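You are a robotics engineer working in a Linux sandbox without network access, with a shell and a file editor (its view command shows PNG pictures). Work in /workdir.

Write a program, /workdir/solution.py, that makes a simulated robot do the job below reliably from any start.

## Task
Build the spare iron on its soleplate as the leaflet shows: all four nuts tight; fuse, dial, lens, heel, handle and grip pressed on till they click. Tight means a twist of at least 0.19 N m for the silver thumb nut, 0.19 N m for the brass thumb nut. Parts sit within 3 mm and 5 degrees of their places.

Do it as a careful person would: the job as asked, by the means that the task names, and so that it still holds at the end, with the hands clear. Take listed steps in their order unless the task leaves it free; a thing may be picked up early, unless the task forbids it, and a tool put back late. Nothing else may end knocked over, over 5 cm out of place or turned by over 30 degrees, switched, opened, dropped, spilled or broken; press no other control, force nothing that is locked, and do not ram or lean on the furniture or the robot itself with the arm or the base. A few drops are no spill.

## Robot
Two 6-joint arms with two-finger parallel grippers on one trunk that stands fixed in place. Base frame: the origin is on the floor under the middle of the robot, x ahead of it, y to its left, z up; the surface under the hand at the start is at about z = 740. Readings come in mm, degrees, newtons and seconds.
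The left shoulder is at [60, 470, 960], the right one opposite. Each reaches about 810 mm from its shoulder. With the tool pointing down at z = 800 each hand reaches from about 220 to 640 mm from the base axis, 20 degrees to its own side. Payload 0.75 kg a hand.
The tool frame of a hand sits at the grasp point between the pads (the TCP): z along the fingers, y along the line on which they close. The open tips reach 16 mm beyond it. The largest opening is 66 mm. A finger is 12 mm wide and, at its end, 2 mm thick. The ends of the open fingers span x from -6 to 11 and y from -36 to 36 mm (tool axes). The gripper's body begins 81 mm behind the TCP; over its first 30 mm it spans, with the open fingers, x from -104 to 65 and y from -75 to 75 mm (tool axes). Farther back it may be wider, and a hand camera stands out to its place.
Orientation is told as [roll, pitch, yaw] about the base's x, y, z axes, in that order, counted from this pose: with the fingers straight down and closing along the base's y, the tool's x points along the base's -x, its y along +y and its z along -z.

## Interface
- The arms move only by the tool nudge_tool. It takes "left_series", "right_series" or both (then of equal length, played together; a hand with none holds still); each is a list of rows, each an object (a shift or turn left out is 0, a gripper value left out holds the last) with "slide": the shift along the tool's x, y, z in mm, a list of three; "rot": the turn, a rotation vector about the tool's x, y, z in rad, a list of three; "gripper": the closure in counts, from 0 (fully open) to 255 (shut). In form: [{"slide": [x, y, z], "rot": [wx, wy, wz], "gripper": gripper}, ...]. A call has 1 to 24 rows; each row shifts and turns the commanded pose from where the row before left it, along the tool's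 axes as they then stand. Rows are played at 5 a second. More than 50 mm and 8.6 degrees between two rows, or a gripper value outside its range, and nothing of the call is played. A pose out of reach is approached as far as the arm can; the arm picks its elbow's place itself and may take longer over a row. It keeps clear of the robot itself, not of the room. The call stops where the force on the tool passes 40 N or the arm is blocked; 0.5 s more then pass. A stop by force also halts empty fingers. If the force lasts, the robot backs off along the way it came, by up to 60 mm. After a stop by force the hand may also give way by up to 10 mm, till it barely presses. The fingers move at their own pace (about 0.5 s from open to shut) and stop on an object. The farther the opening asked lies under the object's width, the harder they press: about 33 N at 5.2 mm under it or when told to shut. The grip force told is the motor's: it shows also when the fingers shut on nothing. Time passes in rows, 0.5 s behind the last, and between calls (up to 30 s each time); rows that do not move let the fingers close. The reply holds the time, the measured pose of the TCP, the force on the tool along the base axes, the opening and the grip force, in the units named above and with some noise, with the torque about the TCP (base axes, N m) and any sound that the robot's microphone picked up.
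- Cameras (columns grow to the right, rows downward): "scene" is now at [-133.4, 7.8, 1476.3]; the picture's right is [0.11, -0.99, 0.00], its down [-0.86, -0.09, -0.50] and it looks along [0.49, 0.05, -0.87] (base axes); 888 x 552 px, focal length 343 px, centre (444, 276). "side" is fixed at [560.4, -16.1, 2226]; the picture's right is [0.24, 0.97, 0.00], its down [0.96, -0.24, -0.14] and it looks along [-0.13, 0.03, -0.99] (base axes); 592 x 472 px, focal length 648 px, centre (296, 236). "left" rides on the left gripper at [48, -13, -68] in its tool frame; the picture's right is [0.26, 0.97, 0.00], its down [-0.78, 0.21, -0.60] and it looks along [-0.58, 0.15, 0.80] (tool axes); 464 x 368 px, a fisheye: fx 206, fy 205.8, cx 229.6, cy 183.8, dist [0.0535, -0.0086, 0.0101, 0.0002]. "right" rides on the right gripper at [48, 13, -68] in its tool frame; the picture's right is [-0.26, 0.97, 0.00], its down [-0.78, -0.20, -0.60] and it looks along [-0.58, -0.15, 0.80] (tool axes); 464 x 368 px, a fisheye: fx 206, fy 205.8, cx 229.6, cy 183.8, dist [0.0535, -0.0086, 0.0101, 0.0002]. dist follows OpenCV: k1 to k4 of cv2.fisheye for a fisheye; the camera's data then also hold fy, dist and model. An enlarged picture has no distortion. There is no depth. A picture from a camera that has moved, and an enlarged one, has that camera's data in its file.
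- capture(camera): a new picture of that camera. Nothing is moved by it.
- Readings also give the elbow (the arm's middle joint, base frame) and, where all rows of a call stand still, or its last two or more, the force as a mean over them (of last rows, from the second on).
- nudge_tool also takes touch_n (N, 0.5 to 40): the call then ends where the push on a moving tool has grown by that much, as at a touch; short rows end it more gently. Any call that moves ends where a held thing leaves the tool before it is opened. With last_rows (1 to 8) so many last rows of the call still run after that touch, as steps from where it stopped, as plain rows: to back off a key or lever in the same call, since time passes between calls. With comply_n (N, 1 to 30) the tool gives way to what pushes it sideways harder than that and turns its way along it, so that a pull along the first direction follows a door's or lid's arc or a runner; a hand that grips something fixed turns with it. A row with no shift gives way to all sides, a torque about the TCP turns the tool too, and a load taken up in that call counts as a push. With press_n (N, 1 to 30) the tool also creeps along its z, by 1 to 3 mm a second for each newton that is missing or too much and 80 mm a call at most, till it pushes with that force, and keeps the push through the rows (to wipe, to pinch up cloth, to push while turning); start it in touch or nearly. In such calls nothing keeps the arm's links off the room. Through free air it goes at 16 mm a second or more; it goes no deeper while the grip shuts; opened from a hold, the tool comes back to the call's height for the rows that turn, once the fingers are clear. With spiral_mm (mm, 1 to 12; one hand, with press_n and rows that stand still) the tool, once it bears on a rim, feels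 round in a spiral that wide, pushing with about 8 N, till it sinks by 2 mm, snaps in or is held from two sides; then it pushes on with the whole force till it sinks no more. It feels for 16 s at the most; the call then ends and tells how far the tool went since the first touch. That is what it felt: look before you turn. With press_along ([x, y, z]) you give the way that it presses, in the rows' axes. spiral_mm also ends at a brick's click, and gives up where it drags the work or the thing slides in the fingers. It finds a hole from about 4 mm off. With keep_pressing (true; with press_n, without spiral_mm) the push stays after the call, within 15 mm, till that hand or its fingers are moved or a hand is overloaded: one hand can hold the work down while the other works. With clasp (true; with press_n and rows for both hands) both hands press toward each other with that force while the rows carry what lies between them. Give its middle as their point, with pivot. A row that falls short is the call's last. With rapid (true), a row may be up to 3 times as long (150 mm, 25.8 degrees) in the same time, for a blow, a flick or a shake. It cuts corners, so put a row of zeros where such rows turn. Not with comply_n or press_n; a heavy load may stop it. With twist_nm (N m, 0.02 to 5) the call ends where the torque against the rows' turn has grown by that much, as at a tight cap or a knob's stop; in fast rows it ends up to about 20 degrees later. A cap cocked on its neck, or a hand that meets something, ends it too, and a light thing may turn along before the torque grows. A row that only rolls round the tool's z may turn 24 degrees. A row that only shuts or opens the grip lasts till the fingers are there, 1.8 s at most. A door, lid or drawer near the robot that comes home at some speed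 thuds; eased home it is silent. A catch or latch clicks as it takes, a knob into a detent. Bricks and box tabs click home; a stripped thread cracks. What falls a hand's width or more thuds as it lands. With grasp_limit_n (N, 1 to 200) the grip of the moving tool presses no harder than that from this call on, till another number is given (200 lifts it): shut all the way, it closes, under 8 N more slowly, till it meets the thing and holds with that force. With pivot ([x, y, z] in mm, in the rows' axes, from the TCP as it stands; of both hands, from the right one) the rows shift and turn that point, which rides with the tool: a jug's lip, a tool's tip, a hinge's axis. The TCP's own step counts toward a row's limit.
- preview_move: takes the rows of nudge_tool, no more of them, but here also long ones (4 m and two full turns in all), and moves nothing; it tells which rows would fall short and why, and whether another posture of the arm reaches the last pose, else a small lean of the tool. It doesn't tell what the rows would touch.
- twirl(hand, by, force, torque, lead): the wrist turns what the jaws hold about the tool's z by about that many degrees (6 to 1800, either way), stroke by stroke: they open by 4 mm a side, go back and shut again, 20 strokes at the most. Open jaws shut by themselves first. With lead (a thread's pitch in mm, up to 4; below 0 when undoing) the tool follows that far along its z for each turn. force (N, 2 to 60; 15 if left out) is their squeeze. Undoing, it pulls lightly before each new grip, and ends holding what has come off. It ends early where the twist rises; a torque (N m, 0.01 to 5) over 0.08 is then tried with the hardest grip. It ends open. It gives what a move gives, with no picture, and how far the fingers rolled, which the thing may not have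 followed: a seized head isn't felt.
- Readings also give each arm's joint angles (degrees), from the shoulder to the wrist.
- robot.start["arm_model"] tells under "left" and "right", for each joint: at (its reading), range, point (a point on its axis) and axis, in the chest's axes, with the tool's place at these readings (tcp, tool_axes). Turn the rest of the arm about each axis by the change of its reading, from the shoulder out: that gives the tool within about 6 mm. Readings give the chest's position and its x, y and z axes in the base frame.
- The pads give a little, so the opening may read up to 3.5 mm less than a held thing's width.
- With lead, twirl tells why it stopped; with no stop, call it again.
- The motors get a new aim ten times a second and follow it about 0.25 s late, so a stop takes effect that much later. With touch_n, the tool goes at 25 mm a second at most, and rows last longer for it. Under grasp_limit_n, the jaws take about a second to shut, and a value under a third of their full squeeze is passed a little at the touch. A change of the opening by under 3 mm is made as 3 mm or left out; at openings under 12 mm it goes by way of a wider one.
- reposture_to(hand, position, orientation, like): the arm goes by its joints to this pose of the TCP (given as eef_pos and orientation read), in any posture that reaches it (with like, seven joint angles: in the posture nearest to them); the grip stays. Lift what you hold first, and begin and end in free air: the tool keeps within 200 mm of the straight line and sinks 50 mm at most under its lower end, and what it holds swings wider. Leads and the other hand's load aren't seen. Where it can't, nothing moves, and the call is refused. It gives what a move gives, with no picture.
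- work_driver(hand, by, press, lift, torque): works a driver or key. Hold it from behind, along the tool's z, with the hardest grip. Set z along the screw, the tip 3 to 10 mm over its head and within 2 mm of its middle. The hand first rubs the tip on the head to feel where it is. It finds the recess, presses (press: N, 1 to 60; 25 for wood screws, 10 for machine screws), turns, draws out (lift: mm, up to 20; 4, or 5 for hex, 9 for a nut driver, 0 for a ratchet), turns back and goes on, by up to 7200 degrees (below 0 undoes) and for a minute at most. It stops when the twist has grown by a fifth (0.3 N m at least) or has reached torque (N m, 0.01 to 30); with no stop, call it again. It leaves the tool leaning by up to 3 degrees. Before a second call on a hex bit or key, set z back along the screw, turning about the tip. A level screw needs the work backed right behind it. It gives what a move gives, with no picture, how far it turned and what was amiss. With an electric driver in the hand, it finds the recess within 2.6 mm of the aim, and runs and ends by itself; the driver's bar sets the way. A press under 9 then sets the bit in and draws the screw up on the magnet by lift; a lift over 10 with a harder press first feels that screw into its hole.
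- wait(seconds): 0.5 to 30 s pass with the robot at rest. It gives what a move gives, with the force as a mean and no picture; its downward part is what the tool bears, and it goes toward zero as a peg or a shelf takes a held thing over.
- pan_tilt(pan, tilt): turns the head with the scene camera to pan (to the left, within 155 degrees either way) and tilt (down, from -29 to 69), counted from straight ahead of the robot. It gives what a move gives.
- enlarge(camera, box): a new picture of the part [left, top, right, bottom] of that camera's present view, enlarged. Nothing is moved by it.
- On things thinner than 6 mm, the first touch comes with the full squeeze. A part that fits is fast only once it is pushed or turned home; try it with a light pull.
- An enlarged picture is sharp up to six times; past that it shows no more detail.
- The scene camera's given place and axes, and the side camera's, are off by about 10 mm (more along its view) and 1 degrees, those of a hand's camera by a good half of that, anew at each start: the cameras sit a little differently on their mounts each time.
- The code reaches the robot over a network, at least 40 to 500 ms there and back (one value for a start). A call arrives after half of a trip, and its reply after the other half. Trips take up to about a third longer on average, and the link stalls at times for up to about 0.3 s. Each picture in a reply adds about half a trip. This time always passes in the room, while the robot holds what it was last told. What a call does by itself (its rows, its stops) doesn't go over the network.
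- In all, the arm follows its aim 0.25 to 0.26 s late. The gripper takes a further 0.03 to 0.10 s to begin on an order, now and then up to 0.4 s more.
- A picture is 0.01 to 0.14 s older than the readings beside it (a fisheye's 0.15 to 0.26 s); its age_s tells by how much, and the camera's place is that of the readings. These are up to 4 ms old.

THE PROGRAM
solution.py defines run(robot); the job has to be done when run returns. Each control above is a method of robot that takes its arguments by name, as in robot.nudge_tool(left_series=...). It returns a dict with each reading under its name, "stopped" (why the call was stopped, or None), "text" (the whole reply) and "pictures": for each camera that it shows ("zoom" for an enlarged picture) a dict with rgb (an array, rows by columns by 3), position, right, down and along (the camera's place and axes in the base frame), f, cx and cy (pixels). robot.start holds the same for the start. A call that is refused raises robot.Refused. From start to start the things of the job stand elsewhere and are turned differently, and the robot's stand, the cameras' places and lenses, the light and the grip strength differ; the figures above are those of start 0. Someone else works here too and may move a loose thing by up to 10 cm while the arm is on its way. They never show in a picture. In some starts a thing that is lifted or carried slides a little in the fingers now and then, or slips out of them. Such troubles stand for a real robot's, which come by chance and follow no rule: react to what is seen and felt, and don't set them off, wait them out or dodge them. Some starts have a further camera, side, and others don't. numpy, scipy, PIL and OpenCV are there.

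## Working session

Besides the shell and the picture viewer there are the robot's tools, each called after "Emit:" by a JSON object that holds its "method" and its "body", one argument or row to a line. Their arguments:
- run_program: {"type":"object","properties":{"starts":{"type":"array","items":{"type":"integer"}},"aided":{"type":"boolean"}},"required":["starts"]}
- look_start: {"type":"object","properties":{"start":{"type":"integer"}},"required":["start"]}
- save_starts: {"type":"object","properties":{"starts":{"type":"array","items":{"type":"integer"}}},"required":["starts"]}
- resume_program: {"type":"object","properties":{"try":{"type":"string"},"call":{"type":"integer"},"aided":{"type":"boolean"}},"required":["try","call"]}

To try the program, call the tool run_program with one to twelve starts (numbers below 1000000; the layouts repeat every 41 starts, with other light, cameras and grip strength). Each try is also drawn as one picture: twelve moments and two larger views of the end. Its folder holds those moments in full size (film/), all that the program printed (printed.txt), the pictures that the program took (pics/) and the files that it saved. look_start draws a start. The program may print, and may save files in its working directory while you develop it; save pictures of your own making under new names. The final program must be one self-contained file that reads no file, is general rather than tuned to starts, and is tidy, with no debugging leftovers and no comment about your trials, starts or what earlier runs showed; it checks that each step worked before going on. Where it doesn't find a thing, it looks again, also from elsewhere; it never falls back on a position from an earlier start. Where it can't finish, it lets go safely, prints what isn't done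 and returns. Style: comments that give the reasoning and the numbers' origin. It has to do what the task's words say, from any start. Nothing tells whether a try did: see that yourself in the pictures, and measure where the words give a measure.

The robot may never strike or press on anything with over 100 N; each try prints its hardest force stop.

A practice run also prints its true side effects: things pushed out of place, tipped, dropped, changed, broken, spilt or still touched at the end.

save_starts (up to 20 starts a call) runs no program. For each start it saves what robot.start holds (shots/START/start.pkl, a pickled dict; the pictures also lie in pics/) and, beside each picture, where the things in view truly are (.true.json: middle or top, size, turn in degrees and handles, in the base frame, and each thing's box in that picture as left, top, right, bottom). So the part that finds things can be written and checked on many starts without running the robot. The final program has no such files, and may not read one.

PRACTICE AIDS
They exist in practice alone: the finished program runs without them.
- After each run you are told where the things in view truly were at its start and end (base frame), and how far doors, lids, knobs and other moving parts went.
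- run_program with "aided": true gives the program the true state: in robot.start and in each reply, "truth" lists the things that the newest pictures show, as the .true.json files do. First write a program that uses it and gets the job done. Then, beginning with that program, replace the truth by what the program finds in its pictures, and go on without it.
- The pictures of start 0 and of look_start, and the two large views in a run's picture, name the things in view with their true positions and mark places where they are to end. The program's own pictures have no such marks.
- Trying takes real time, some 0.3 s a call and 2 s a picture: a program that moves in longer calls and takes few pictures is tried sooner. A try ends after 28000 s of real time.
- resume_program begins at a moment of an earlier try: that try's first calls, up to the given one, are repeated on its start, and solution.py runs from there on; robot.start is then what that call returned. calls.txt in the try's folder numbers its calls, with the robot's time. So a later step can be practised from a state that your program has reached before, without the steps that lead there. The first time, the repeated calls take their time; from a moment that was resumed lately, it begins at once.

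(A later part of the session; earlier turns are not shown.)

View /workdir/pics/ab2.png

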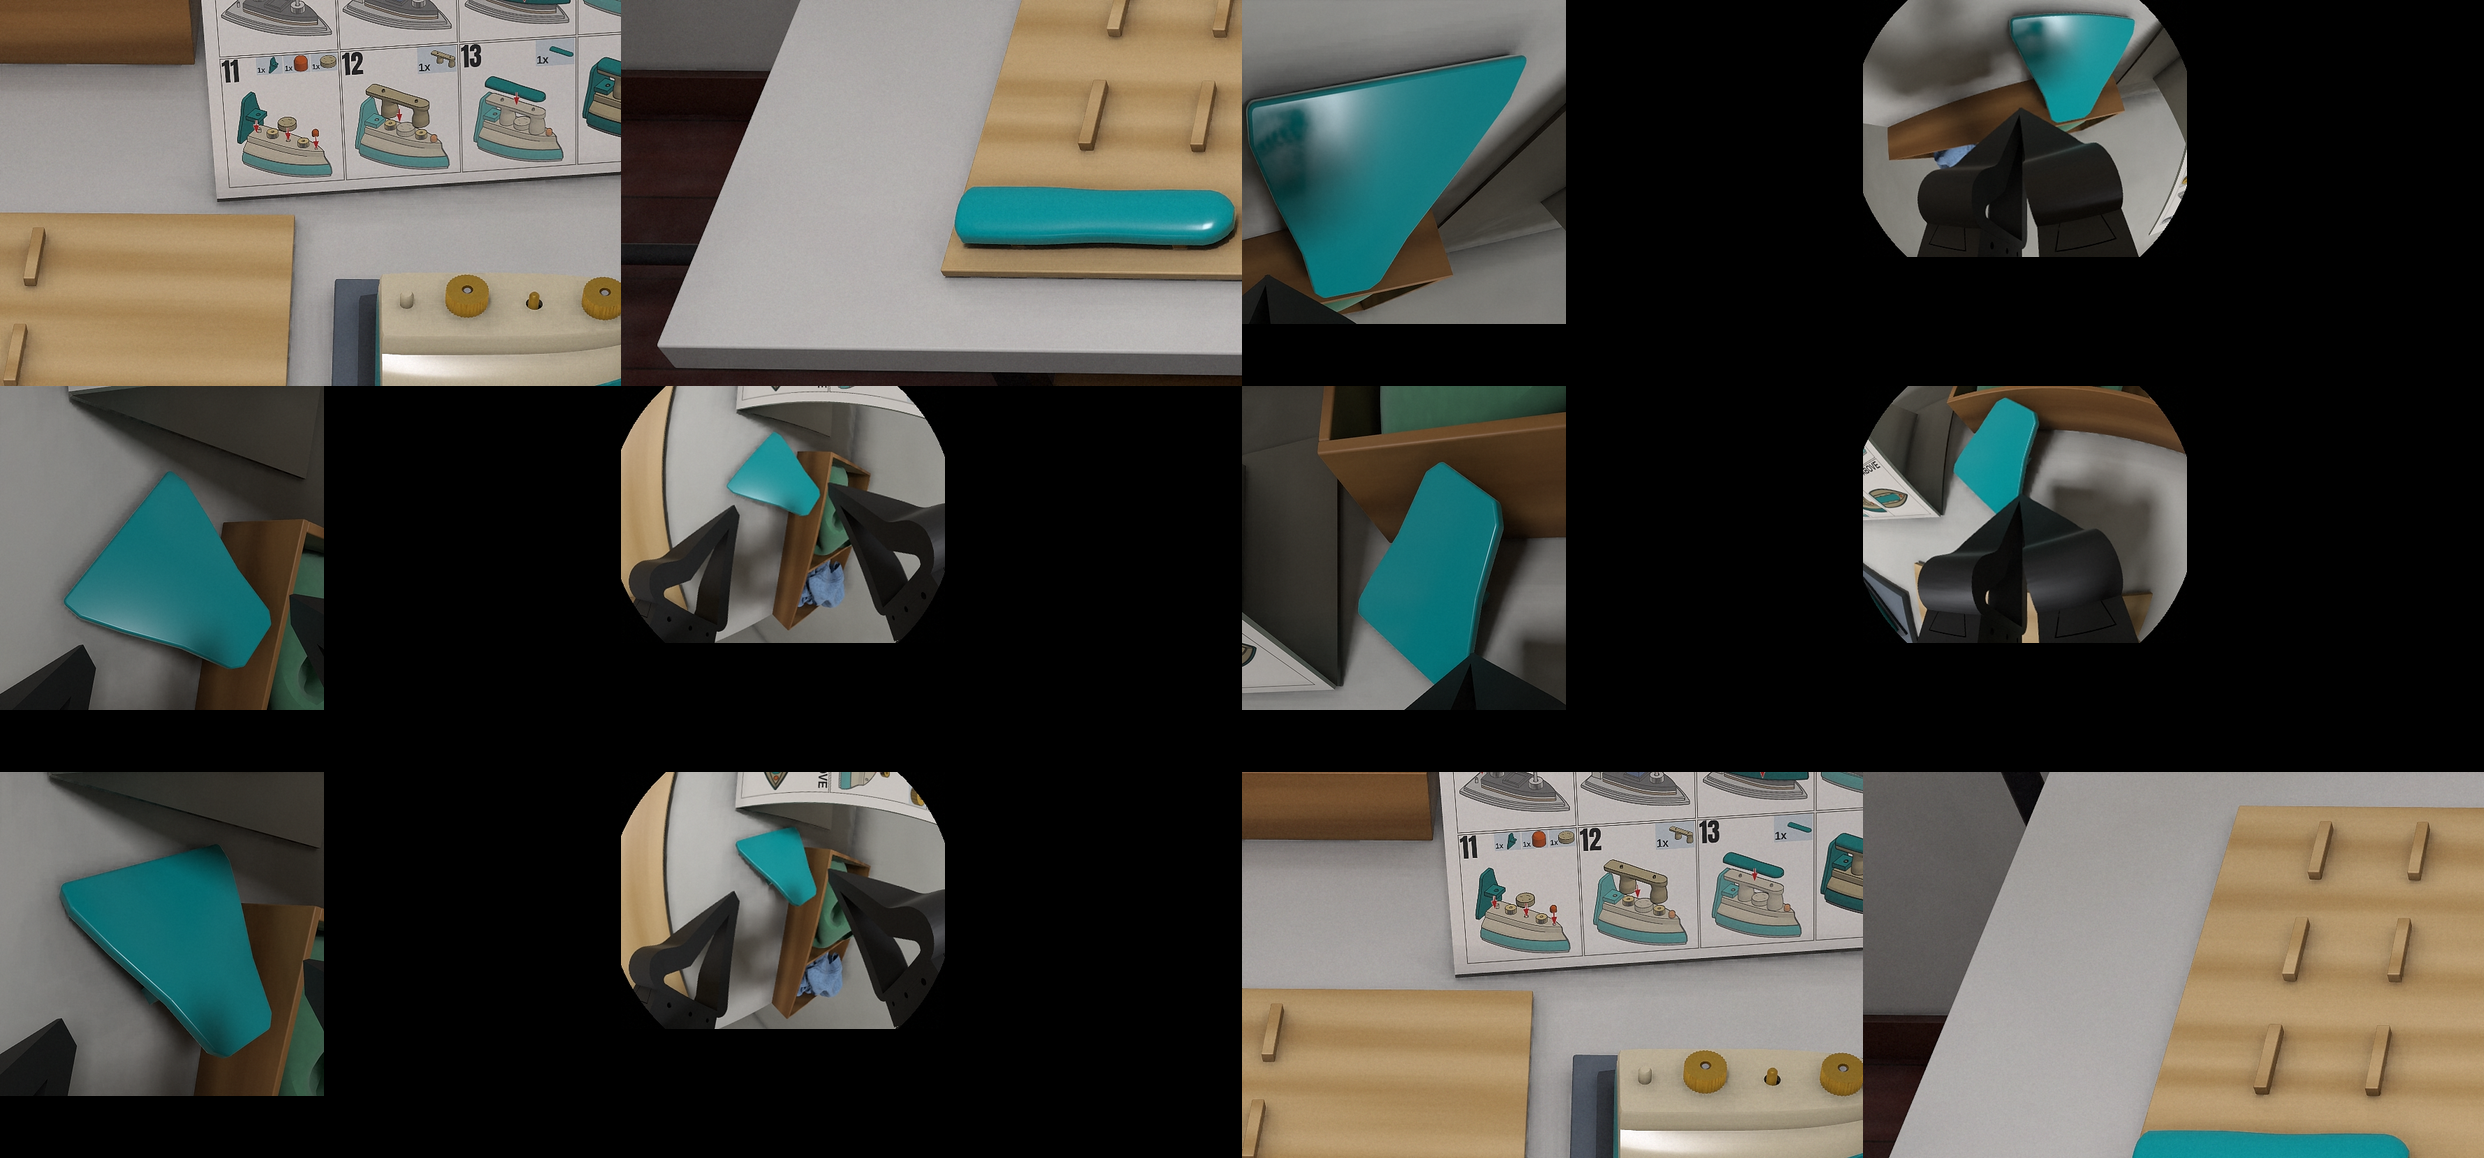

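```bash
cd /workdir; P=runs/032_start175/pics; python3 mont.py 4 0.9 ab3.png $P/1130_zoom.png $P/1131_right.png $P/1145_zoom.png $P/1146_right.png $P/1149_zoom.png $P/1150_right.png $P/1154_zoom.png $P/1155_right.png; sed -n 1060,1105p runs/032_start175/calls.txt | tr '\n' ';'; cat src/40_arm.py
```

```text
1060 1597.6 s nudge_tool;1061 1604.6 s nudge_tool;1062 1608.8 s nudge_tool;1063 1617.4 s nudge_tool;1064 1621.8 s nudge_tool;1065 1628.0 s nudge_tool;1066 1632.0 s nudge_tool;1067 1632.8 s reposture_to;1068 1632.9 s enlarge;1069 1633.1 s capture;1070 1639.3 s nudge_tool;1071 1643.5 s nudge_tool;1072 1649.7 s nudge_tool;1073 1653.9 s nudge_tool;1074 1661.7 s nudge_tool;1075 1665.9 s nudge_tool;1076 1668.6 s nudge_tool;1077 1669.5 s reposture_to;1078 1671.9 s nudge_tool;1079 1673.5 s nudge_tool;1080 1674.3 s reposture_to;1081 1675.7 s nudge_tool;1082 1676.7 s nudge_tool;1083 1676.8 s enlarge;1084 1676.9 s capture;1085 1678.7 s nudge_tool;1086 1679.8 s nudge_tool;1087 1680.0 s enlarge;1088 1680.1 s capture;1089 1687.0 s nudge_tool;1090 1688.0 s nudge_tool;1091 1688.0 s enlarge;1092 1688.2 s capture;1093 1689.6 s nudge_tool;1094 1690.4 s nudge_tool;1095 1691.2 s nudge_tool;1096 1692.0 s nudge_tool;1097 1692.9 s nudge_tool;1098 1693.7 s nudge_tool;1099 1694.5 s nudge_tool;1100 1695.3 s nudge_tool;1101 1696.1 s nudge_tool;1102 1696.9 s reposture_to;1103 1698.5 s nudge_tool;1104 1702.8 s nudge_tool;1105 1702.8 s enlarge;

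# ---------------------------------------------------------------------------------------------------------------------
# The arms. All poses here are true poses in the bench's axes; joint angles are those that the motors read.
# ---------------------------------------------------------------------------------------------------------------------

# Links, from robot.start["arm_model"]: the upper arm is cranked, 300 mm along and 60 mm across.
UPPER_ARM, CRANK, FOREARM, HAND = math.hypot(300, 60), math.atan2(60, 300), 300.0, 199.8
DOWN = np.diag([-1.0, 1.0, -1.0])  # the tool's axes at roll, pitch and yaw 0
# A little inside the real ranges (the shoulder's ends at 70), and away from a straight elbow (11) and wrist (0).
JOINT_RANGE = np.radians([[-120, 120], [-80, 69], [28, 155], [-130, 130], [7, 120], [-171, 171]])
STIFFNESS = np.array([150, 500, 400, 150, 115, 30]) * 1e3  # N mm per radian, from pressing on the table


def spin(axis, angles):
    """Rotation matrices about y (1) or z (2) for an array of angles."""
    R = np.zeros((*np.shape(angles), 3, 3))
    i, j = (axis + 1) % 3, (axis + 2) % 3
    R[..., axis, axis] = 1
    R[..., i, i] = R[..., j, j] = np.cos(angles)
    R[..., j, i] = np.sin(angles)
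    R[..., i, j] = -R[..., j, i]
    return R


def forward(q):
    """The tool's pose from the shoulder, for one set of joint angles or an array of them."""
    q = np.moveaxis(np.asarray(q), -1, 0)
    waist = spin(2, q[0])
    forearm = waist @ spin(1, q[1] + q[2])
    T = np.zeros((*q.shape[1:], 4, 4))
    T[..., :3, :3] = forearm @ spin(2, q[3]) @ spin(1, q[4]) @ spin(2, q[5])
    T[..., :3, 3] = UPPER_ARM * (waist @ spin(1, q[1] + CRANK))[..., 2] + FOREARM * forearm[..., 2] + HAND * T[..., :3, 2]
    T[..., 3, 3] = 1
    return T


def inverse(T):
    """The joint angles (elbow up, wrist bent down) for poses from the shoulder. Toward a pose that is beyond
    reach the arm stretches till its elbow is 14 degrees from straight."""
    x, y, z = np.moveaxis(T[..., :3, 3] - HAND * T[..., :3, 2], -1, 0)
    bend = np.arccos(np.clip((x * x + y * y + z * z - UPPER_ARM ** 2 - FOREARM ** 2) / (2 * UPPER_ARM * FOREARM), -1, 0.97))
    waist, elbow = np.arctan2(y, x), bend + CRANK
    shoulder = np.arctan2(np.hypot(x, y), z) - np.arctan2(FOREARM * np.sin(bend), UPPER_ARM + FOREARM * np.cos(bend)) - CRANK
    M = np.swapaxes(spin(2, waist) @ spin(1, shoulder + elbow), -1, -2) @ T[..., :3, :3]
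    return np.stack([waist, shoulder, elbow, np.arctan2(M[..., 1, 2], M[..., 0, 2]),
                     np.arccos(np.clip(M[..., 2, 2], -1, 1)), np.arctan2(M[..., 2, 1], -M[..., 2, 0])], -1)


def wrist_radius(q):
    return UPPER_ARM * np.sin(q[..., 1] + CRANK) + FOREARM * np.sin(q[..., 1] + q[..., 2])


def range_left(q):
    """How far (radians) the joint nearest to the end of its range is from it; negative beyond it."""
    return np.minimum(q - JOINT_RANGE[:, 0], JOINT_RANGE[:, 1] - q).min(-1)


def joint_room(q):
    """The same, where the wrist must also clear the trunk: it stays 135 mm ahead of the shoulders, at 100 mm a radian."""
    return np.minimum(range_left(q), (wrist_radius(q) * np.cos(q[..., 0]) - 135) / 100)


def eased(length):
    """Fractions of a way that is so many full rows long: it starts within two rows and stops within three."""
    for n in itertools.count(1):
        k = np.arange(n)
        steps = np.minimum(1, np.minimum((k + 1) / 2, (n - k) / 3))
        if steps.sum() >= length:
            return np.cumsum(steps) / steps.sum()


class Trouble(Exception):
    """A step did not go as planned."""


class Missing(Trouble):
    """A part is not where it was thought to be."""


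class Ear:
    """Passes calls on to the robot and listens to the replies. A part snaps as its catches take, and pops if they let go.
    One that is only jarred pops and snaps again by itself, so it is the balance of the two that counts."""

    def __init__(self, robot):
        self.robot, self.start, self.Refused = robot, robot.start, robot.Refused
        self.clicks, self.popped = 0, False

    def __getattr__(self, control):
        def call(**arguments):
            reply = getattr(self.robot, control)(**arguments)
            words = re.findall(r"\w+", reply["text"])
            self.clicks += words.count("snap") - words.count("pop")
            self.popped |= "pop" in words
            return reply

        return call


class Arm:
    """One arm with its hand camera.

    The readings are some degrees off the true pose. A Kalman filter learns why from every picture of the bench. Its
    state is the offset of each joint, the part of that which changes with posture, the sag of three joints, and small
    errors in the places of the shoulder and of the tool.
    """
    OFFSETS, LOCAL, SAG, SHOULDER, TOOL = slice(0, 6), slice(6, 12), slice(12, 15), slice(15, 21), slice(21, 27)
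    LOCAL_SPREAD = np.radians([0.08, 0.1, 0.1, 0.2, 0.2, 0.2])

    def __init__(self, robot, side):
        self.robot, self.side = robot, side
        self.way = 1 if side == "left" else -1
        self.shoulder = shift(60, 470 * self.way, 960)
        self.base = shift(0, 0, -TABLE_Z)  # the robot's base in the bench's axes, once the bench is found
        self.state = np.zeros(27)
        self.covariance = np.diag(np.square([*np.radians([1, 1.3, 1.3, 2.3, 2, 2.3]), *self.LOCAL_SPREAD,
                                             *np.radians([0.7, 0.7, 0.7]), 16, 16, 2, *np.radians([0.15, 0.15, 1]),
                                             0.5, 0.5, 0.5, *np.radians([0.3, 0.3, 0.3])]))
        self.read(robot.start)
        self.aim, self.last_seen = self.q.copy(), self.q.copy()
        self.moving = np.ones(6)  # the way each joint was last driven
        self.adrift = False  # whether the robot has changed the commanded pose by itself
        self.shifts = 0  # the calls that have shifted the commanded pose since it was last set
        self.load = 0.0  # the weight (N) for which the commands make up
        self.wide = View(robot.start["pictures"][side])
        self.backdrop = self.wide.rgb
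        self.told_mount = self.mount = inv(self.shoulder @ forward(self.q)) @ self.wide.T

    # Where the tool is --------------------------------------------------------------------------------------------

    def read(self, reply):
        told = pose(Rotation.from_euler("xyz", reply[self.side + "_orientation"], degrees=True).as_matrix() @ DOWN,
                    reply[self.side + "_eef_pos"])
        self.q = inverse(inv(self.shoulder) @ told)
        self.width, self.squeeze = reply[self.side + "_width"], reply[self.side + "_finger_force"]
        self.force = self.base[:3, :3] @ reply[self.side + "_force"]
        self.reply = reply

    def nearness(self, q):
        """How much of the posture's own error, as last seen, still holds at q."""
        return np.exp(-np.linalg.norm((q - self.last_seen) * [1, 1, 1, 0.5, 0.5, 0.3], axis=-1, keepdims=True) / 0.35)

    def joint_errors(self, q, state):
        errors = state[self.OFFSETS] + self.nearness(q) * state[self.LOCAL]
        pitch = q[..., 1] + q[..., 2]
        errors[..., [1, 2, 4]] += state[self.SAG] * np.stack([wrist_radius(q) / 500 - 1, np.sin(pitch) - 1,
                                                              np.sin(pitch + q[..., 4])], -1)
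        return errors

    def tool(self, q=None, state=None):
        q, state = self.q if q is None else q, self.state if state is None else state
        return (from_six(state[self.SHOULDER]) @ self.base @ self.shoulder @ forward(q + self.joint_errors(q, state))
                @ from_six(state[self.TOOL]))

    def joints(self, T):
        """The joint angles that put the tool at T (one pose or an array of them)."""
        true = inverse(inv(from_six(self.state[self.SHOULDER]) @ self.base @ self.shoulder) @ T
                       @ inv(from_six(self.state[self.TOOL])))
        return true - self.joint_errors(true - self.joint_errors(true, self.state), self.state)

    def sensitivity(self, point):
        """How the hand's true pose (shift at a point, turn) changes with each number of the filter's state."""
        back = inv(self.tool())
        moves = [shift(-point) @ self.tool(state=self.state + 1e-5 * e) @ back @ shift(point) for e in np.eye(27)]
        return np.array([six(move) for move in moves]).T / 1e-5

    def uncertainty(self, point):
        """The covariance of the hand's true pose, about a point."""
        keep = np.ones(27)
        keep[self.LOCAL] = near = self.nearness(self.q)[0]
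        self.state, self.last_seen = self.state * keep, self.q.copy()
        self.covariance = self.covariance * np.outer(keep, keep)
        self.covariance[self.LOCAL, self.LOCAL] += np.diag(self.LOCAL_SPREAD ** 2) * max(1 - near ** 2, 0.01)
        J = self.sensitivity(point)
        return J @ self.covariance @ J.T

    def learn(self, found, landmark):
        """Takes in the fit of a landmark. It seemed displaced by as much as the hand truly is the other way."""
        J = self.sensitivity(landmark.middle)
        prior = np.linalg.inv(J @ self.covariance @ J.T)
        gain = self.covariance @ J.T @ prior
        self.state = self.state - gain @ found.step
        self.covariance = self.covariance - gain @ (np.linalg.inv(prior) - np.linalg.inv(prior + found.information)) @ gain.T

    # Looking ------------------------------------------------------------------------------------------------------

    def find_mount(self):
        """Finds where the camera truly sits (up to 20 mm from where it is said to) from the open fingers in its pictures.
        They are black, so the brightest that each pixel has been shows them against a pale background."""
        picture, shape = self.robot.capture(camera=self.side)["pictures"][self.side], fingers(self.width)
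        self.wide = View(picture)
        self.backdrop = np.maximum(self.backdrop, self.wide.rgb)
        # The fingers' creases can be taken for their outline, so the search goes by their silhouette alone.
        silhouette, view = (View({**picture, "rgb": rgb}, self.wide.gains)
                            for rgb in (np.dstack([cv2.subtract(self.backdrop.max(2), 70)] * 3), self.backdrop))
        silhouette.T = view.T = self.told_mount

        def borne_out(T):
            """The share of the fingertips' outline that has a paler picture outside it than inside."""
            edges = Edges(view, shape, T, count=1500)
            tips = edges.outline & (edges.X[:, 2] > -15)
            inner, outer = (view.colours((edges.p + way * edges.normals)[None])[0].mean(1) for way in (-2, 2))
            return (tips & (outer > 1.5 * inner + 10)).sum() / max(tips.sum(), 20)

        found = max((locate([silhouette], shape, shift(view.T[:3, :3] @ guess), doubt(4, 0.5), tries=1, enough=1, count=500)
                     for guess in itertools.product((-9, 0, 9), (-9, 0, 9), (-18, -6, 6, 18))),
                    key=lambda candidate: candidate.support + (candidate.count and borne_out(candidate.T)))
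        found = fit([view], shape, found.T, doubt(4, 0.5), reaches=(4, 3), count=500, prior=np.eye(4))
        note("mount", self.side, found.support, borne_out(found.T), apply(found.T, TIP) - TIP)
        if not found.count or borne_out(found.T) < 0.9:
            return False
        self.mount = inv(found.T) @ self.told_mount
        return True

    def take(self, picture):
        """A view from a picture of this hand's camera, whose told place also gives the newest joint angles."""
        view = View(picture, self.wide.gains)
        self.q = inverse(inv(self.shoulder) @ view.T @ inv(self.told_mount))
        view.q, view.T = self.q, self.tool() @ self.mount
        return view

    def look(self):
        return self.take(self.robot.capture(camera=self.side)["pictures"][self.side])

    def zoom(self, points, margin=10):
        """An enlarged view of points, at 5.5 pixels to the mm at most: finer than that, knurls hide the outlines."""
        self.wide.T = self.tool() @ self.mount
        p = np.clip(self.wide.project(points), 0, self.wide.size)
        least = self.wide.size[0] * self.wide.f[0] / 5.5 / np.linalg.norm(np.mean(points, 0) - self.wide.T[:3, 3])
        side = float(np.clip(max(np.ptp(p, axis=0).max() + 2 * margin, least), 78, 300))
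        low = np.clip((p.min(0) + p.max(0) - side) / 2, 0, self.wide.size - side)
        reply = self.robot.enlarge(camera=self.side, box=[int(b) for b in (*low, *(low + side))])
        return self.take(reply["pictures"]["zoom"])

    def blinds(self):
        """The fingers, as a screen for this hand's pictures."""
        return fingers(self.width), self.tool()

    def sight(self, landmark, views, screens, tries=6, stray=0.0):
        """Fits a landmark to the views and, if they bear it out, corrects the filter and the views' poses by it.
        It lies loose, and may have strayed by so many mm. The hand then takes its bearings from where it is now."""
        leeway = np.zeros(27)
        leeway[self.SHOULDER] = np.square([stray, stray, 0, 0, 0, stray / 300])
        self.covariance = self.covariance + np.diag(leeway)
        covariance = self.uncertainty(landmark.middle)
        for view in views:
            view.T = self.tool(view.q) @ self.mount
        found = locate(views, landmark, np.eye(4), covariance, [self.blinds(), *screens], tries, count=500)
        note("sight", "", found.support, found.count, found.step[:3], np.degrees(found.step[3:]), found.surprise)
        # The farther it may have strayed, the more it takes to rule out a chance fit.
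        if found.support < (0.5 if stray > 2 else 0.4) or found.count < (160 if stray > 2 else 60) or found.surprise > 40:
            self.covariance = self.covariance - np.diag(leeway)
            return False
        self.learn(found, landmark)
        for view in views:
< truncated lines 256-263 >
...oint: gravity's sag, and friction the way the joint is moving.
        Both grow at the shoulder with the arm's reach. Measured by moving each joint to and fro."""
        reach = wrist_radius(q)
        sag = np.radians([0, -0.2 - 0.0025 * reach, -0.35, 0, -0.05, 0])
        return sag + moving * np.radians([0.14, 0.42 + 0.0014 * reach, 0.35, 0.17, 0.25, 0.17])

    def give(self, q, force, point=TIP):
        """How far each joint gives way when a point of the tool exerts a force, and how far (mm) that point does."""
        places = (forward(q + 1e-5 * np.eye(7, 6)) @ (*point, 1))[:, :3] @ self.base[:3, :3].T
        levers = (places[:6] - places[6]) / 1e-5
        angles = levers @ force / STIFFNESS
        return angles, angles @ levers

    def command(self, q, moving=0, force=0 * UP, point=TIP):
        """The angles to command for the joints to be at q, moving one way or the other, and for a force on the work."""
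        return q + self.lag(q, moving) + self.give(q, force + self.load * UP, point)[0]

    def play(self, aims, opening=None, **options):
        """Commands the joint angles, a set per row. Returns why the robot stopped, or None."""
        rows, here, longest = [], forward(self.aim), 3 if options.get("rapid") else 1
        for there in forward(np.array(aims)):
            move = inv(here) @ there
            pieces = math.ceil(max(np.linalg.norm(move[:3, 3]) / 49, np.linalg.norm(vector_of(move)) / rad(8.5), 1e-9) / longest)
            stages = [blend(here, there, k / pieces) for k in range(pieces + 1)]
            for step in (six(inv(a) @ b) for a, b in zip(stages, stages[1:])):
                rows.append({"slide": step[:3].round(4).tolist(), "rot": step[3:].round(7).tolist()})
            here = there
        if opening is not None:
            rows[0]["gripper"] = int(round(255 * (1 - min(opening, OPEN) / OPEN)))
        self.aim, self.shifts = np.array(aims[-1]), self.shifts + 1
        for first in range(0, len(rows), 24):
            self.read(self.robot.nudge_tool(**{self.side + "_series": rows[first:first + 24]}, **options))
            stopped = self.reply["stopped"] or "out of reach" in self.reply["text"] and "a row fell short"
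            if stopped:
                self.aim = self.q.copy()
                self.regain_command()
                if "left the tool" in stopped:
                    raise Missing("the part slipped out of the fingers")
                return stopped
        return None

    def place_by_joints(self, aim, **like):
        """An absolute move, after which the commanded pose is known exactly. The rows only ever shift it."""
        T = self.shoulder @ forward(aim)
        angles = Rotation.from_matrix(T[:3, :3] @ DOWN).as_euler("xyz", degrees=True)
        self.read(self.robot.reposture_to(hand=self.side, position=T[:3, 3].tolist(), orientation=angles.tolist(), **like))
        self.aim, self.adrift, self.shifts = aim, False, 0

    def start_up(self):
        """Parks beside the robot, out of the head camera's view of the bench."""
        self.parked = inverse(inv(self.shoulder) @ pose(DOWN, (230, 520 * self.way, 1050)))
        self.place_by_joints(self.parked)

    def regain_command(self):
        """A stop leaves the commanded pose some mm from the reading. A move to where the tool is sets it anew."""
        try:
            self.place_by_joints(self.command(self.q), like=self.reply[self.side + "_joint angles"])
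        except self.robot.Refused:
            self.adrift = True

    def follow(self, path, opening=None, push=0, **options):
        """Follows a path of joint angles, leading them by their lag. A new opening is made before the move."""
        if range_left(np.array(path)).min() < rad(-3.5):
            raise Trouble("a move would leave the arm's reach")
        aims, previous = [] if opening is None else [self.aim], self.q
        for q in path:
            self.moving = np.where(abs(q - previous) > rad(0.004), np.sign(q - previous), self.moving)
            aims.append(self.command(q, self.moving, -push * UP))
            previous = q
        return self.play(aims, opening, **options)

    def timed(self, waypoints, speed, pace=7.3):
        """Rows along waypoints in joint space, at a speed in mm a second and a pace in degrees a row."""
        waypoints = np.array(waypoints)
        poses = forward(waypoints)
        turns = Rotation.from_matrix(np.swapaxes(poses[:-1, :3, :3], 1, 2) @ poses[1:, :3, :3]).magnitude()
        lengths = np.maximum(np.linalg.norm(np.diff(poses[:, :3, 3], axis=0), axis=1) / (speed / 5),
                             np.maximum(turns, abs(np.diff(waypoints, axis=0)).max(1) * 0.7) / rad(pace))
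        along = np.concatenate([[0], np.cumsum(lengths + 1e-9)])
        return np.column_stack([np.interp(eased(along[-1]) * along[-1], along, joint) for joint in waypoints.T])

    def line(self, T, speed=100, **options):
        """Goes straight to a pose."""
        here = self.tool()
        return self.follow(self.timed(self.joints(np.array([blend(here, T, t) for t in np.linspace(0, 1, 9)])), speed), **options)

    def rise(self, height, speed=80):
        return self.line(shift(0, 0, height) @ self.tool(), speed)

    def hoist(self, height, weight):
        """Lifts a load of so many newtons. Friction may call for 5 more. False if it does not come up even so."""
        goal, self.load = shift(0, 0, height) @ self.tool(), weight
        stopped = self.line(goal, 80)
        note("hoist0", "", self.offset(goal))
        while not stopped and self.offset(goal)[2] < -5 and self.load < weight + 5:
            self.load = min(self.load + (-self.offset(goal)[2] - 2) / self.give(self.q, UP)[1][2], weight + 5)
            stopped = self.line(goal, 80)
        note("hoist", "", self.load, self.offset(goal), wrist_radius(self.q), np.hypot(*forward(self.q)[:2, 3]), stopped)
        self.load = weight
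        return not stopped and self.offset(goal)[2] >= -5.5

    def draw_off(self, point, radius):
        """Raises a part by 12 mm off a peg. A pull aside would jam it there, so it goes by short, well-aimed steps,
        and is wiggled if it lags behind them."""
        start = self.tool()
        for height in (3, 6, 9, 12):
            self.step(shift(0, 0, height) @ start)
            note("draw", "", height, self.offset(start, point))
            if self.offset(start, point)[2] < height - 3.5:
                self.stir(shift(0, 0, height) @ start, point, radius, 1.5, push=-4)

    def step(self, T, force=0 * UP, point=TIP, lead=1.0):
        """One row toward a pose close by, exerting a force with a point of the tool. lead is the share of the joints'
        friction that is made up for."""
        q = self.joints(T)
        self.moving = lead * np.clip((q + self.give(q, force, point)[0] - self.q) / rad(0.06), -1, 1)
        return self.play([self.command(q, self.moving, force, point)])

    def offset(self, T, point=TIP):
        """How far a point of the tool is from where it would be at pose T."""
        return apply(self.tool(), point) - apply(T, point)

    def settle(self, T, point=TIP, within=0.7, rounds=4):
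        """Trims the pose sideways. Each small move lands within about 0.8 mm, so it may take a few."""
        for _ in range(rounds):
            off = self.offset(T, point)
            if np.hypot(*off[:2]) < within and abs(off[2]) < 2.5:
                break
            self.step(T)

    def lower(self, T, point=TIP, end=0.0, stride=3.0, push=0.0, search=()):
        """Lets the tool down in strides till it is at the height end above pose T, and returns the height reached.

        Friction in the joints drowns the force reading, so a touch shows only as strides that make no headway. The
        tool then pushes, and slides to each of the sideways shifts in search, till it sinks again or all are tried.
        """
        lowest = height = self.offset(T, point)[2]
        stalls, side = 0, np.zeros(2)
        while height > end + 0.8 and stalls < 2 + (len(search) + 1 if push else 0):
            if stalls < 2:
                stopped = self.step(shift(*side, max(lowest - stride, end) - 1.5 * stalls) @ T)
            else:
                side = side if stalls == 2 else search[stalls - 3]
                stopped = self.step(shift(*side, min(height, lowest + 1) - 1) @ T, -push * UP, point)
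            height = self.offset(T, point)[2]
            if stopped:
                break
            stalls = 0 if height < lowest - (0.6 if stalls < 2 else 1.5) else stalls + 1
            lowest = min(lowest, height) if stalls < 3 else lowest
        return height

    def stir(self, T, point, radius, reach, push=5):
        """Wiggles a part (of that radius, at a point of the tool) that is caught on an edge, pushing it down lightly.
        It is drawn to and fro through its aim in ever new directions, reach mm each way, and twisted by as much."""
        height, beats = self.offset(T, point)[2] - 0.3 * push, 2 * math.pi * (np.arange(18) + 1)
        poses = [shift(0, 0, height) @ shift(rot_z(beat / 26 + reach)[:3, 0] * reach * math.sin(beat / 6))
                 @ turn(UP * reach / max(radius, 50) * math.sin(beat / 9), apply(T, point)) @ T for beat in beats]
        return self.follow(self.joints(np.array(poses)), push=push)

    def grope(self, T, point):
        """Drags a part that has missed its hole round its aim, in a spiral of 1.5 mm a turn, till it drops in. Returns
        the aim, moved toward where it did so: half the way only, since the motors run ahead of the part."""
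        top, along = self.offset(T, point)[2], np.sqrt(np.linspace(0, 1, 37))
        spiral = np.array([3.6 * r * rot_z(15 * r)[:3, 0] for r in along])
        path = self.joints(np.array([shift(place + (top - 1) * UP) @ T for place in spiral]))
        aims = [self.command(q, np.clip(turned / rad(0.03), -1, 1), 1.5 * unit(way) - 4 * UP, point)
                for q, turned, way in zip(path[1:], np.diff(path, axis=0), np.diff(spiral, axis=0))]
        for first in range(0, len(aims), 4):
            if self.play(aims[first:first + 4]):
                break
            off = self.offset(T, point)
            if off[2] < top - 1.8:
                return shift(*off[:2] / 2, 0) @ T
        return T

    def relax(self):
        """Commands the pose that the tool has, so that it neither pushes nor creeps. A push is eased off at 12 mm of
        command a row: taken away at once, it makes the arm spring up and tear at what it holds."""
        rest = self.command(self.q)
        way = np.linalg.norm((forward(rest) - forward(self.aim))[:3, 3])
        self.play([self.aim + share * (rest - self.aim) for share in eased(way / 12 - 0.5)])

    def steady(self):
        """Holds still in free air. The commanded pose drifts by a mm in a hundred calls, so now and then it is set anew."""
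        if self.shifts > 20:
            self.regain_command()
        else:
            self.relax()

    def gripping(self):
        """Whether the fingers are shut on something. On nothing, they read as much force but no width."""
        return self.width > 1 and self.squeeze > 5

    def grip(self, opening):
        """Opens or shuts the fingers with the arm relaxed. A stop by force halts them, and they are then told again."""
        for _ in range(3):
            if not self.play([self.command(self.q)] * 2, opening):
                return


def pointing(at, heading, lean, roll=0.0):
    """A tool pose whose fingertips are at a point, leaning toward a heading. At roll 0 the camera is underneath."""
    return shift(at) @ rot_z(heading) @ rot_y(-lean) @ pose(DOWN) @ rot_z(roll) @ shift(-TIP)


# ---------------------------------------------------------------------------------------------------------------------
# The head camera
# ---------------------------------------------------------------------------------------------------------------------

def top_view(view, xs, ys, z):
    """The colours that a view shows on a level grid (rows along y), and where it shows any."""
    X, Y = np.meshgrid(xs, ys)
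    p = view.project(np.dstack([X, Y, np.full_like(X, z)]))
    return view.colours(p), view.inside(p, 1)


class Head:
    def __init__(self, robot):
        self.robot = robot
        self.wide = self.base = None

    def find_bench(self):
        """Finds the bench, and so the robot's base in the bench's axes. Other head angles are tried if need be."""
        for pan, tilt in ((0, 50), (0, 42), (12, 52), (-12, 52), (0, 60)):
            self.robot.pan_tilt(pan=pan, tilt=tilt)
            view = self.wide = View(self.robot.capture(camera="scene")["pictures"]["scene"])
            guess = self.rough_bench(view)
            found = locate([view], BENCH, guess, doubt(12, (1, 1, 2.5)), tries=6, enough=0.6, count=600)
            if found.support > 0.4 and found.count > 300:
                # The table is level and its height known; the rest of the fit's pose is the camera's error.
                level = shift(*found.T[:2, 3], TABLE_Z) @ rot_z(math.atan2(found.T[1, 0], found.T[0, 0]))
                view.T, self.base = inv(found.T) @ view.T, inv(level)
                return
        raise Trouble("the jig and its boards are not in sight")

    @staticmethod
    def rough_bench(view, cell=6):
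        """Slides and turns the pattern of two wooden boards with the slate jig between them over the table."""
        xs, ys = np.arange(-300, 1300, cell, float), np.arange(-900, 900, cell, float)
        colours, seen = top_view(view, xs, ys, TABLE_Z + BOARD_TOP)
        picture = ((likeness(colours, np.array(WOOD)) - likeness(colours, np.array(SLATE))) * seen).astype(np.float32)
        half = 85
        X, Y = np.meshgrid(*[np.arange(-half, half + 1) * cell] * 2)
        best = (-np.inf,)
        for yaw in np.radians(np.arange(-180, 180, 3)):
            x, y = X * math.cos(yaw) + Y * math.sin(yaw), Y * math.cos(yaw) - X * math.sin(yaw)
            beyond = np.maximum(abs(abs(x) - 305) - 150, abs(y + 20) - 165)  # distance outside the nearer board
            pattern = (beyond < 0) * 1.0 - (beyond > 0) * (beyond < 30) - (abs(x) < 128) * (abs(y) < 80) * 1.5
            scores = cv2.matchTemplate(picture, pattern.astype(np.float32), cv2.TM_CCORR)
            row, column = np.unravel_index(scores.argmax(), scores.shape)
            best = max(best, (scores[row, column], xs[column + half], ys[row + half], yaw))
        return shift(best[1], best[2], TABLE_Z) @ rot_z(best[3])

    def enlarge(self, middle, width):
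        """An enlarged view, so many pixels of the wide one across, about one of its pixels."""
        size = np.minimum(self.wide.size * width / self.wide.size[0], self.wide.size)
        low = np.clip(middle - size / 2, 0, self.wide.size - size)
        reply = self.robot.enlarge(camera="scene", box=[int(b) for b in (*low, *(low + size))])
        view = View(reply["pictures"]["zoom"], self.wide.gains)
        view.T = self.wide.T
        return view
```

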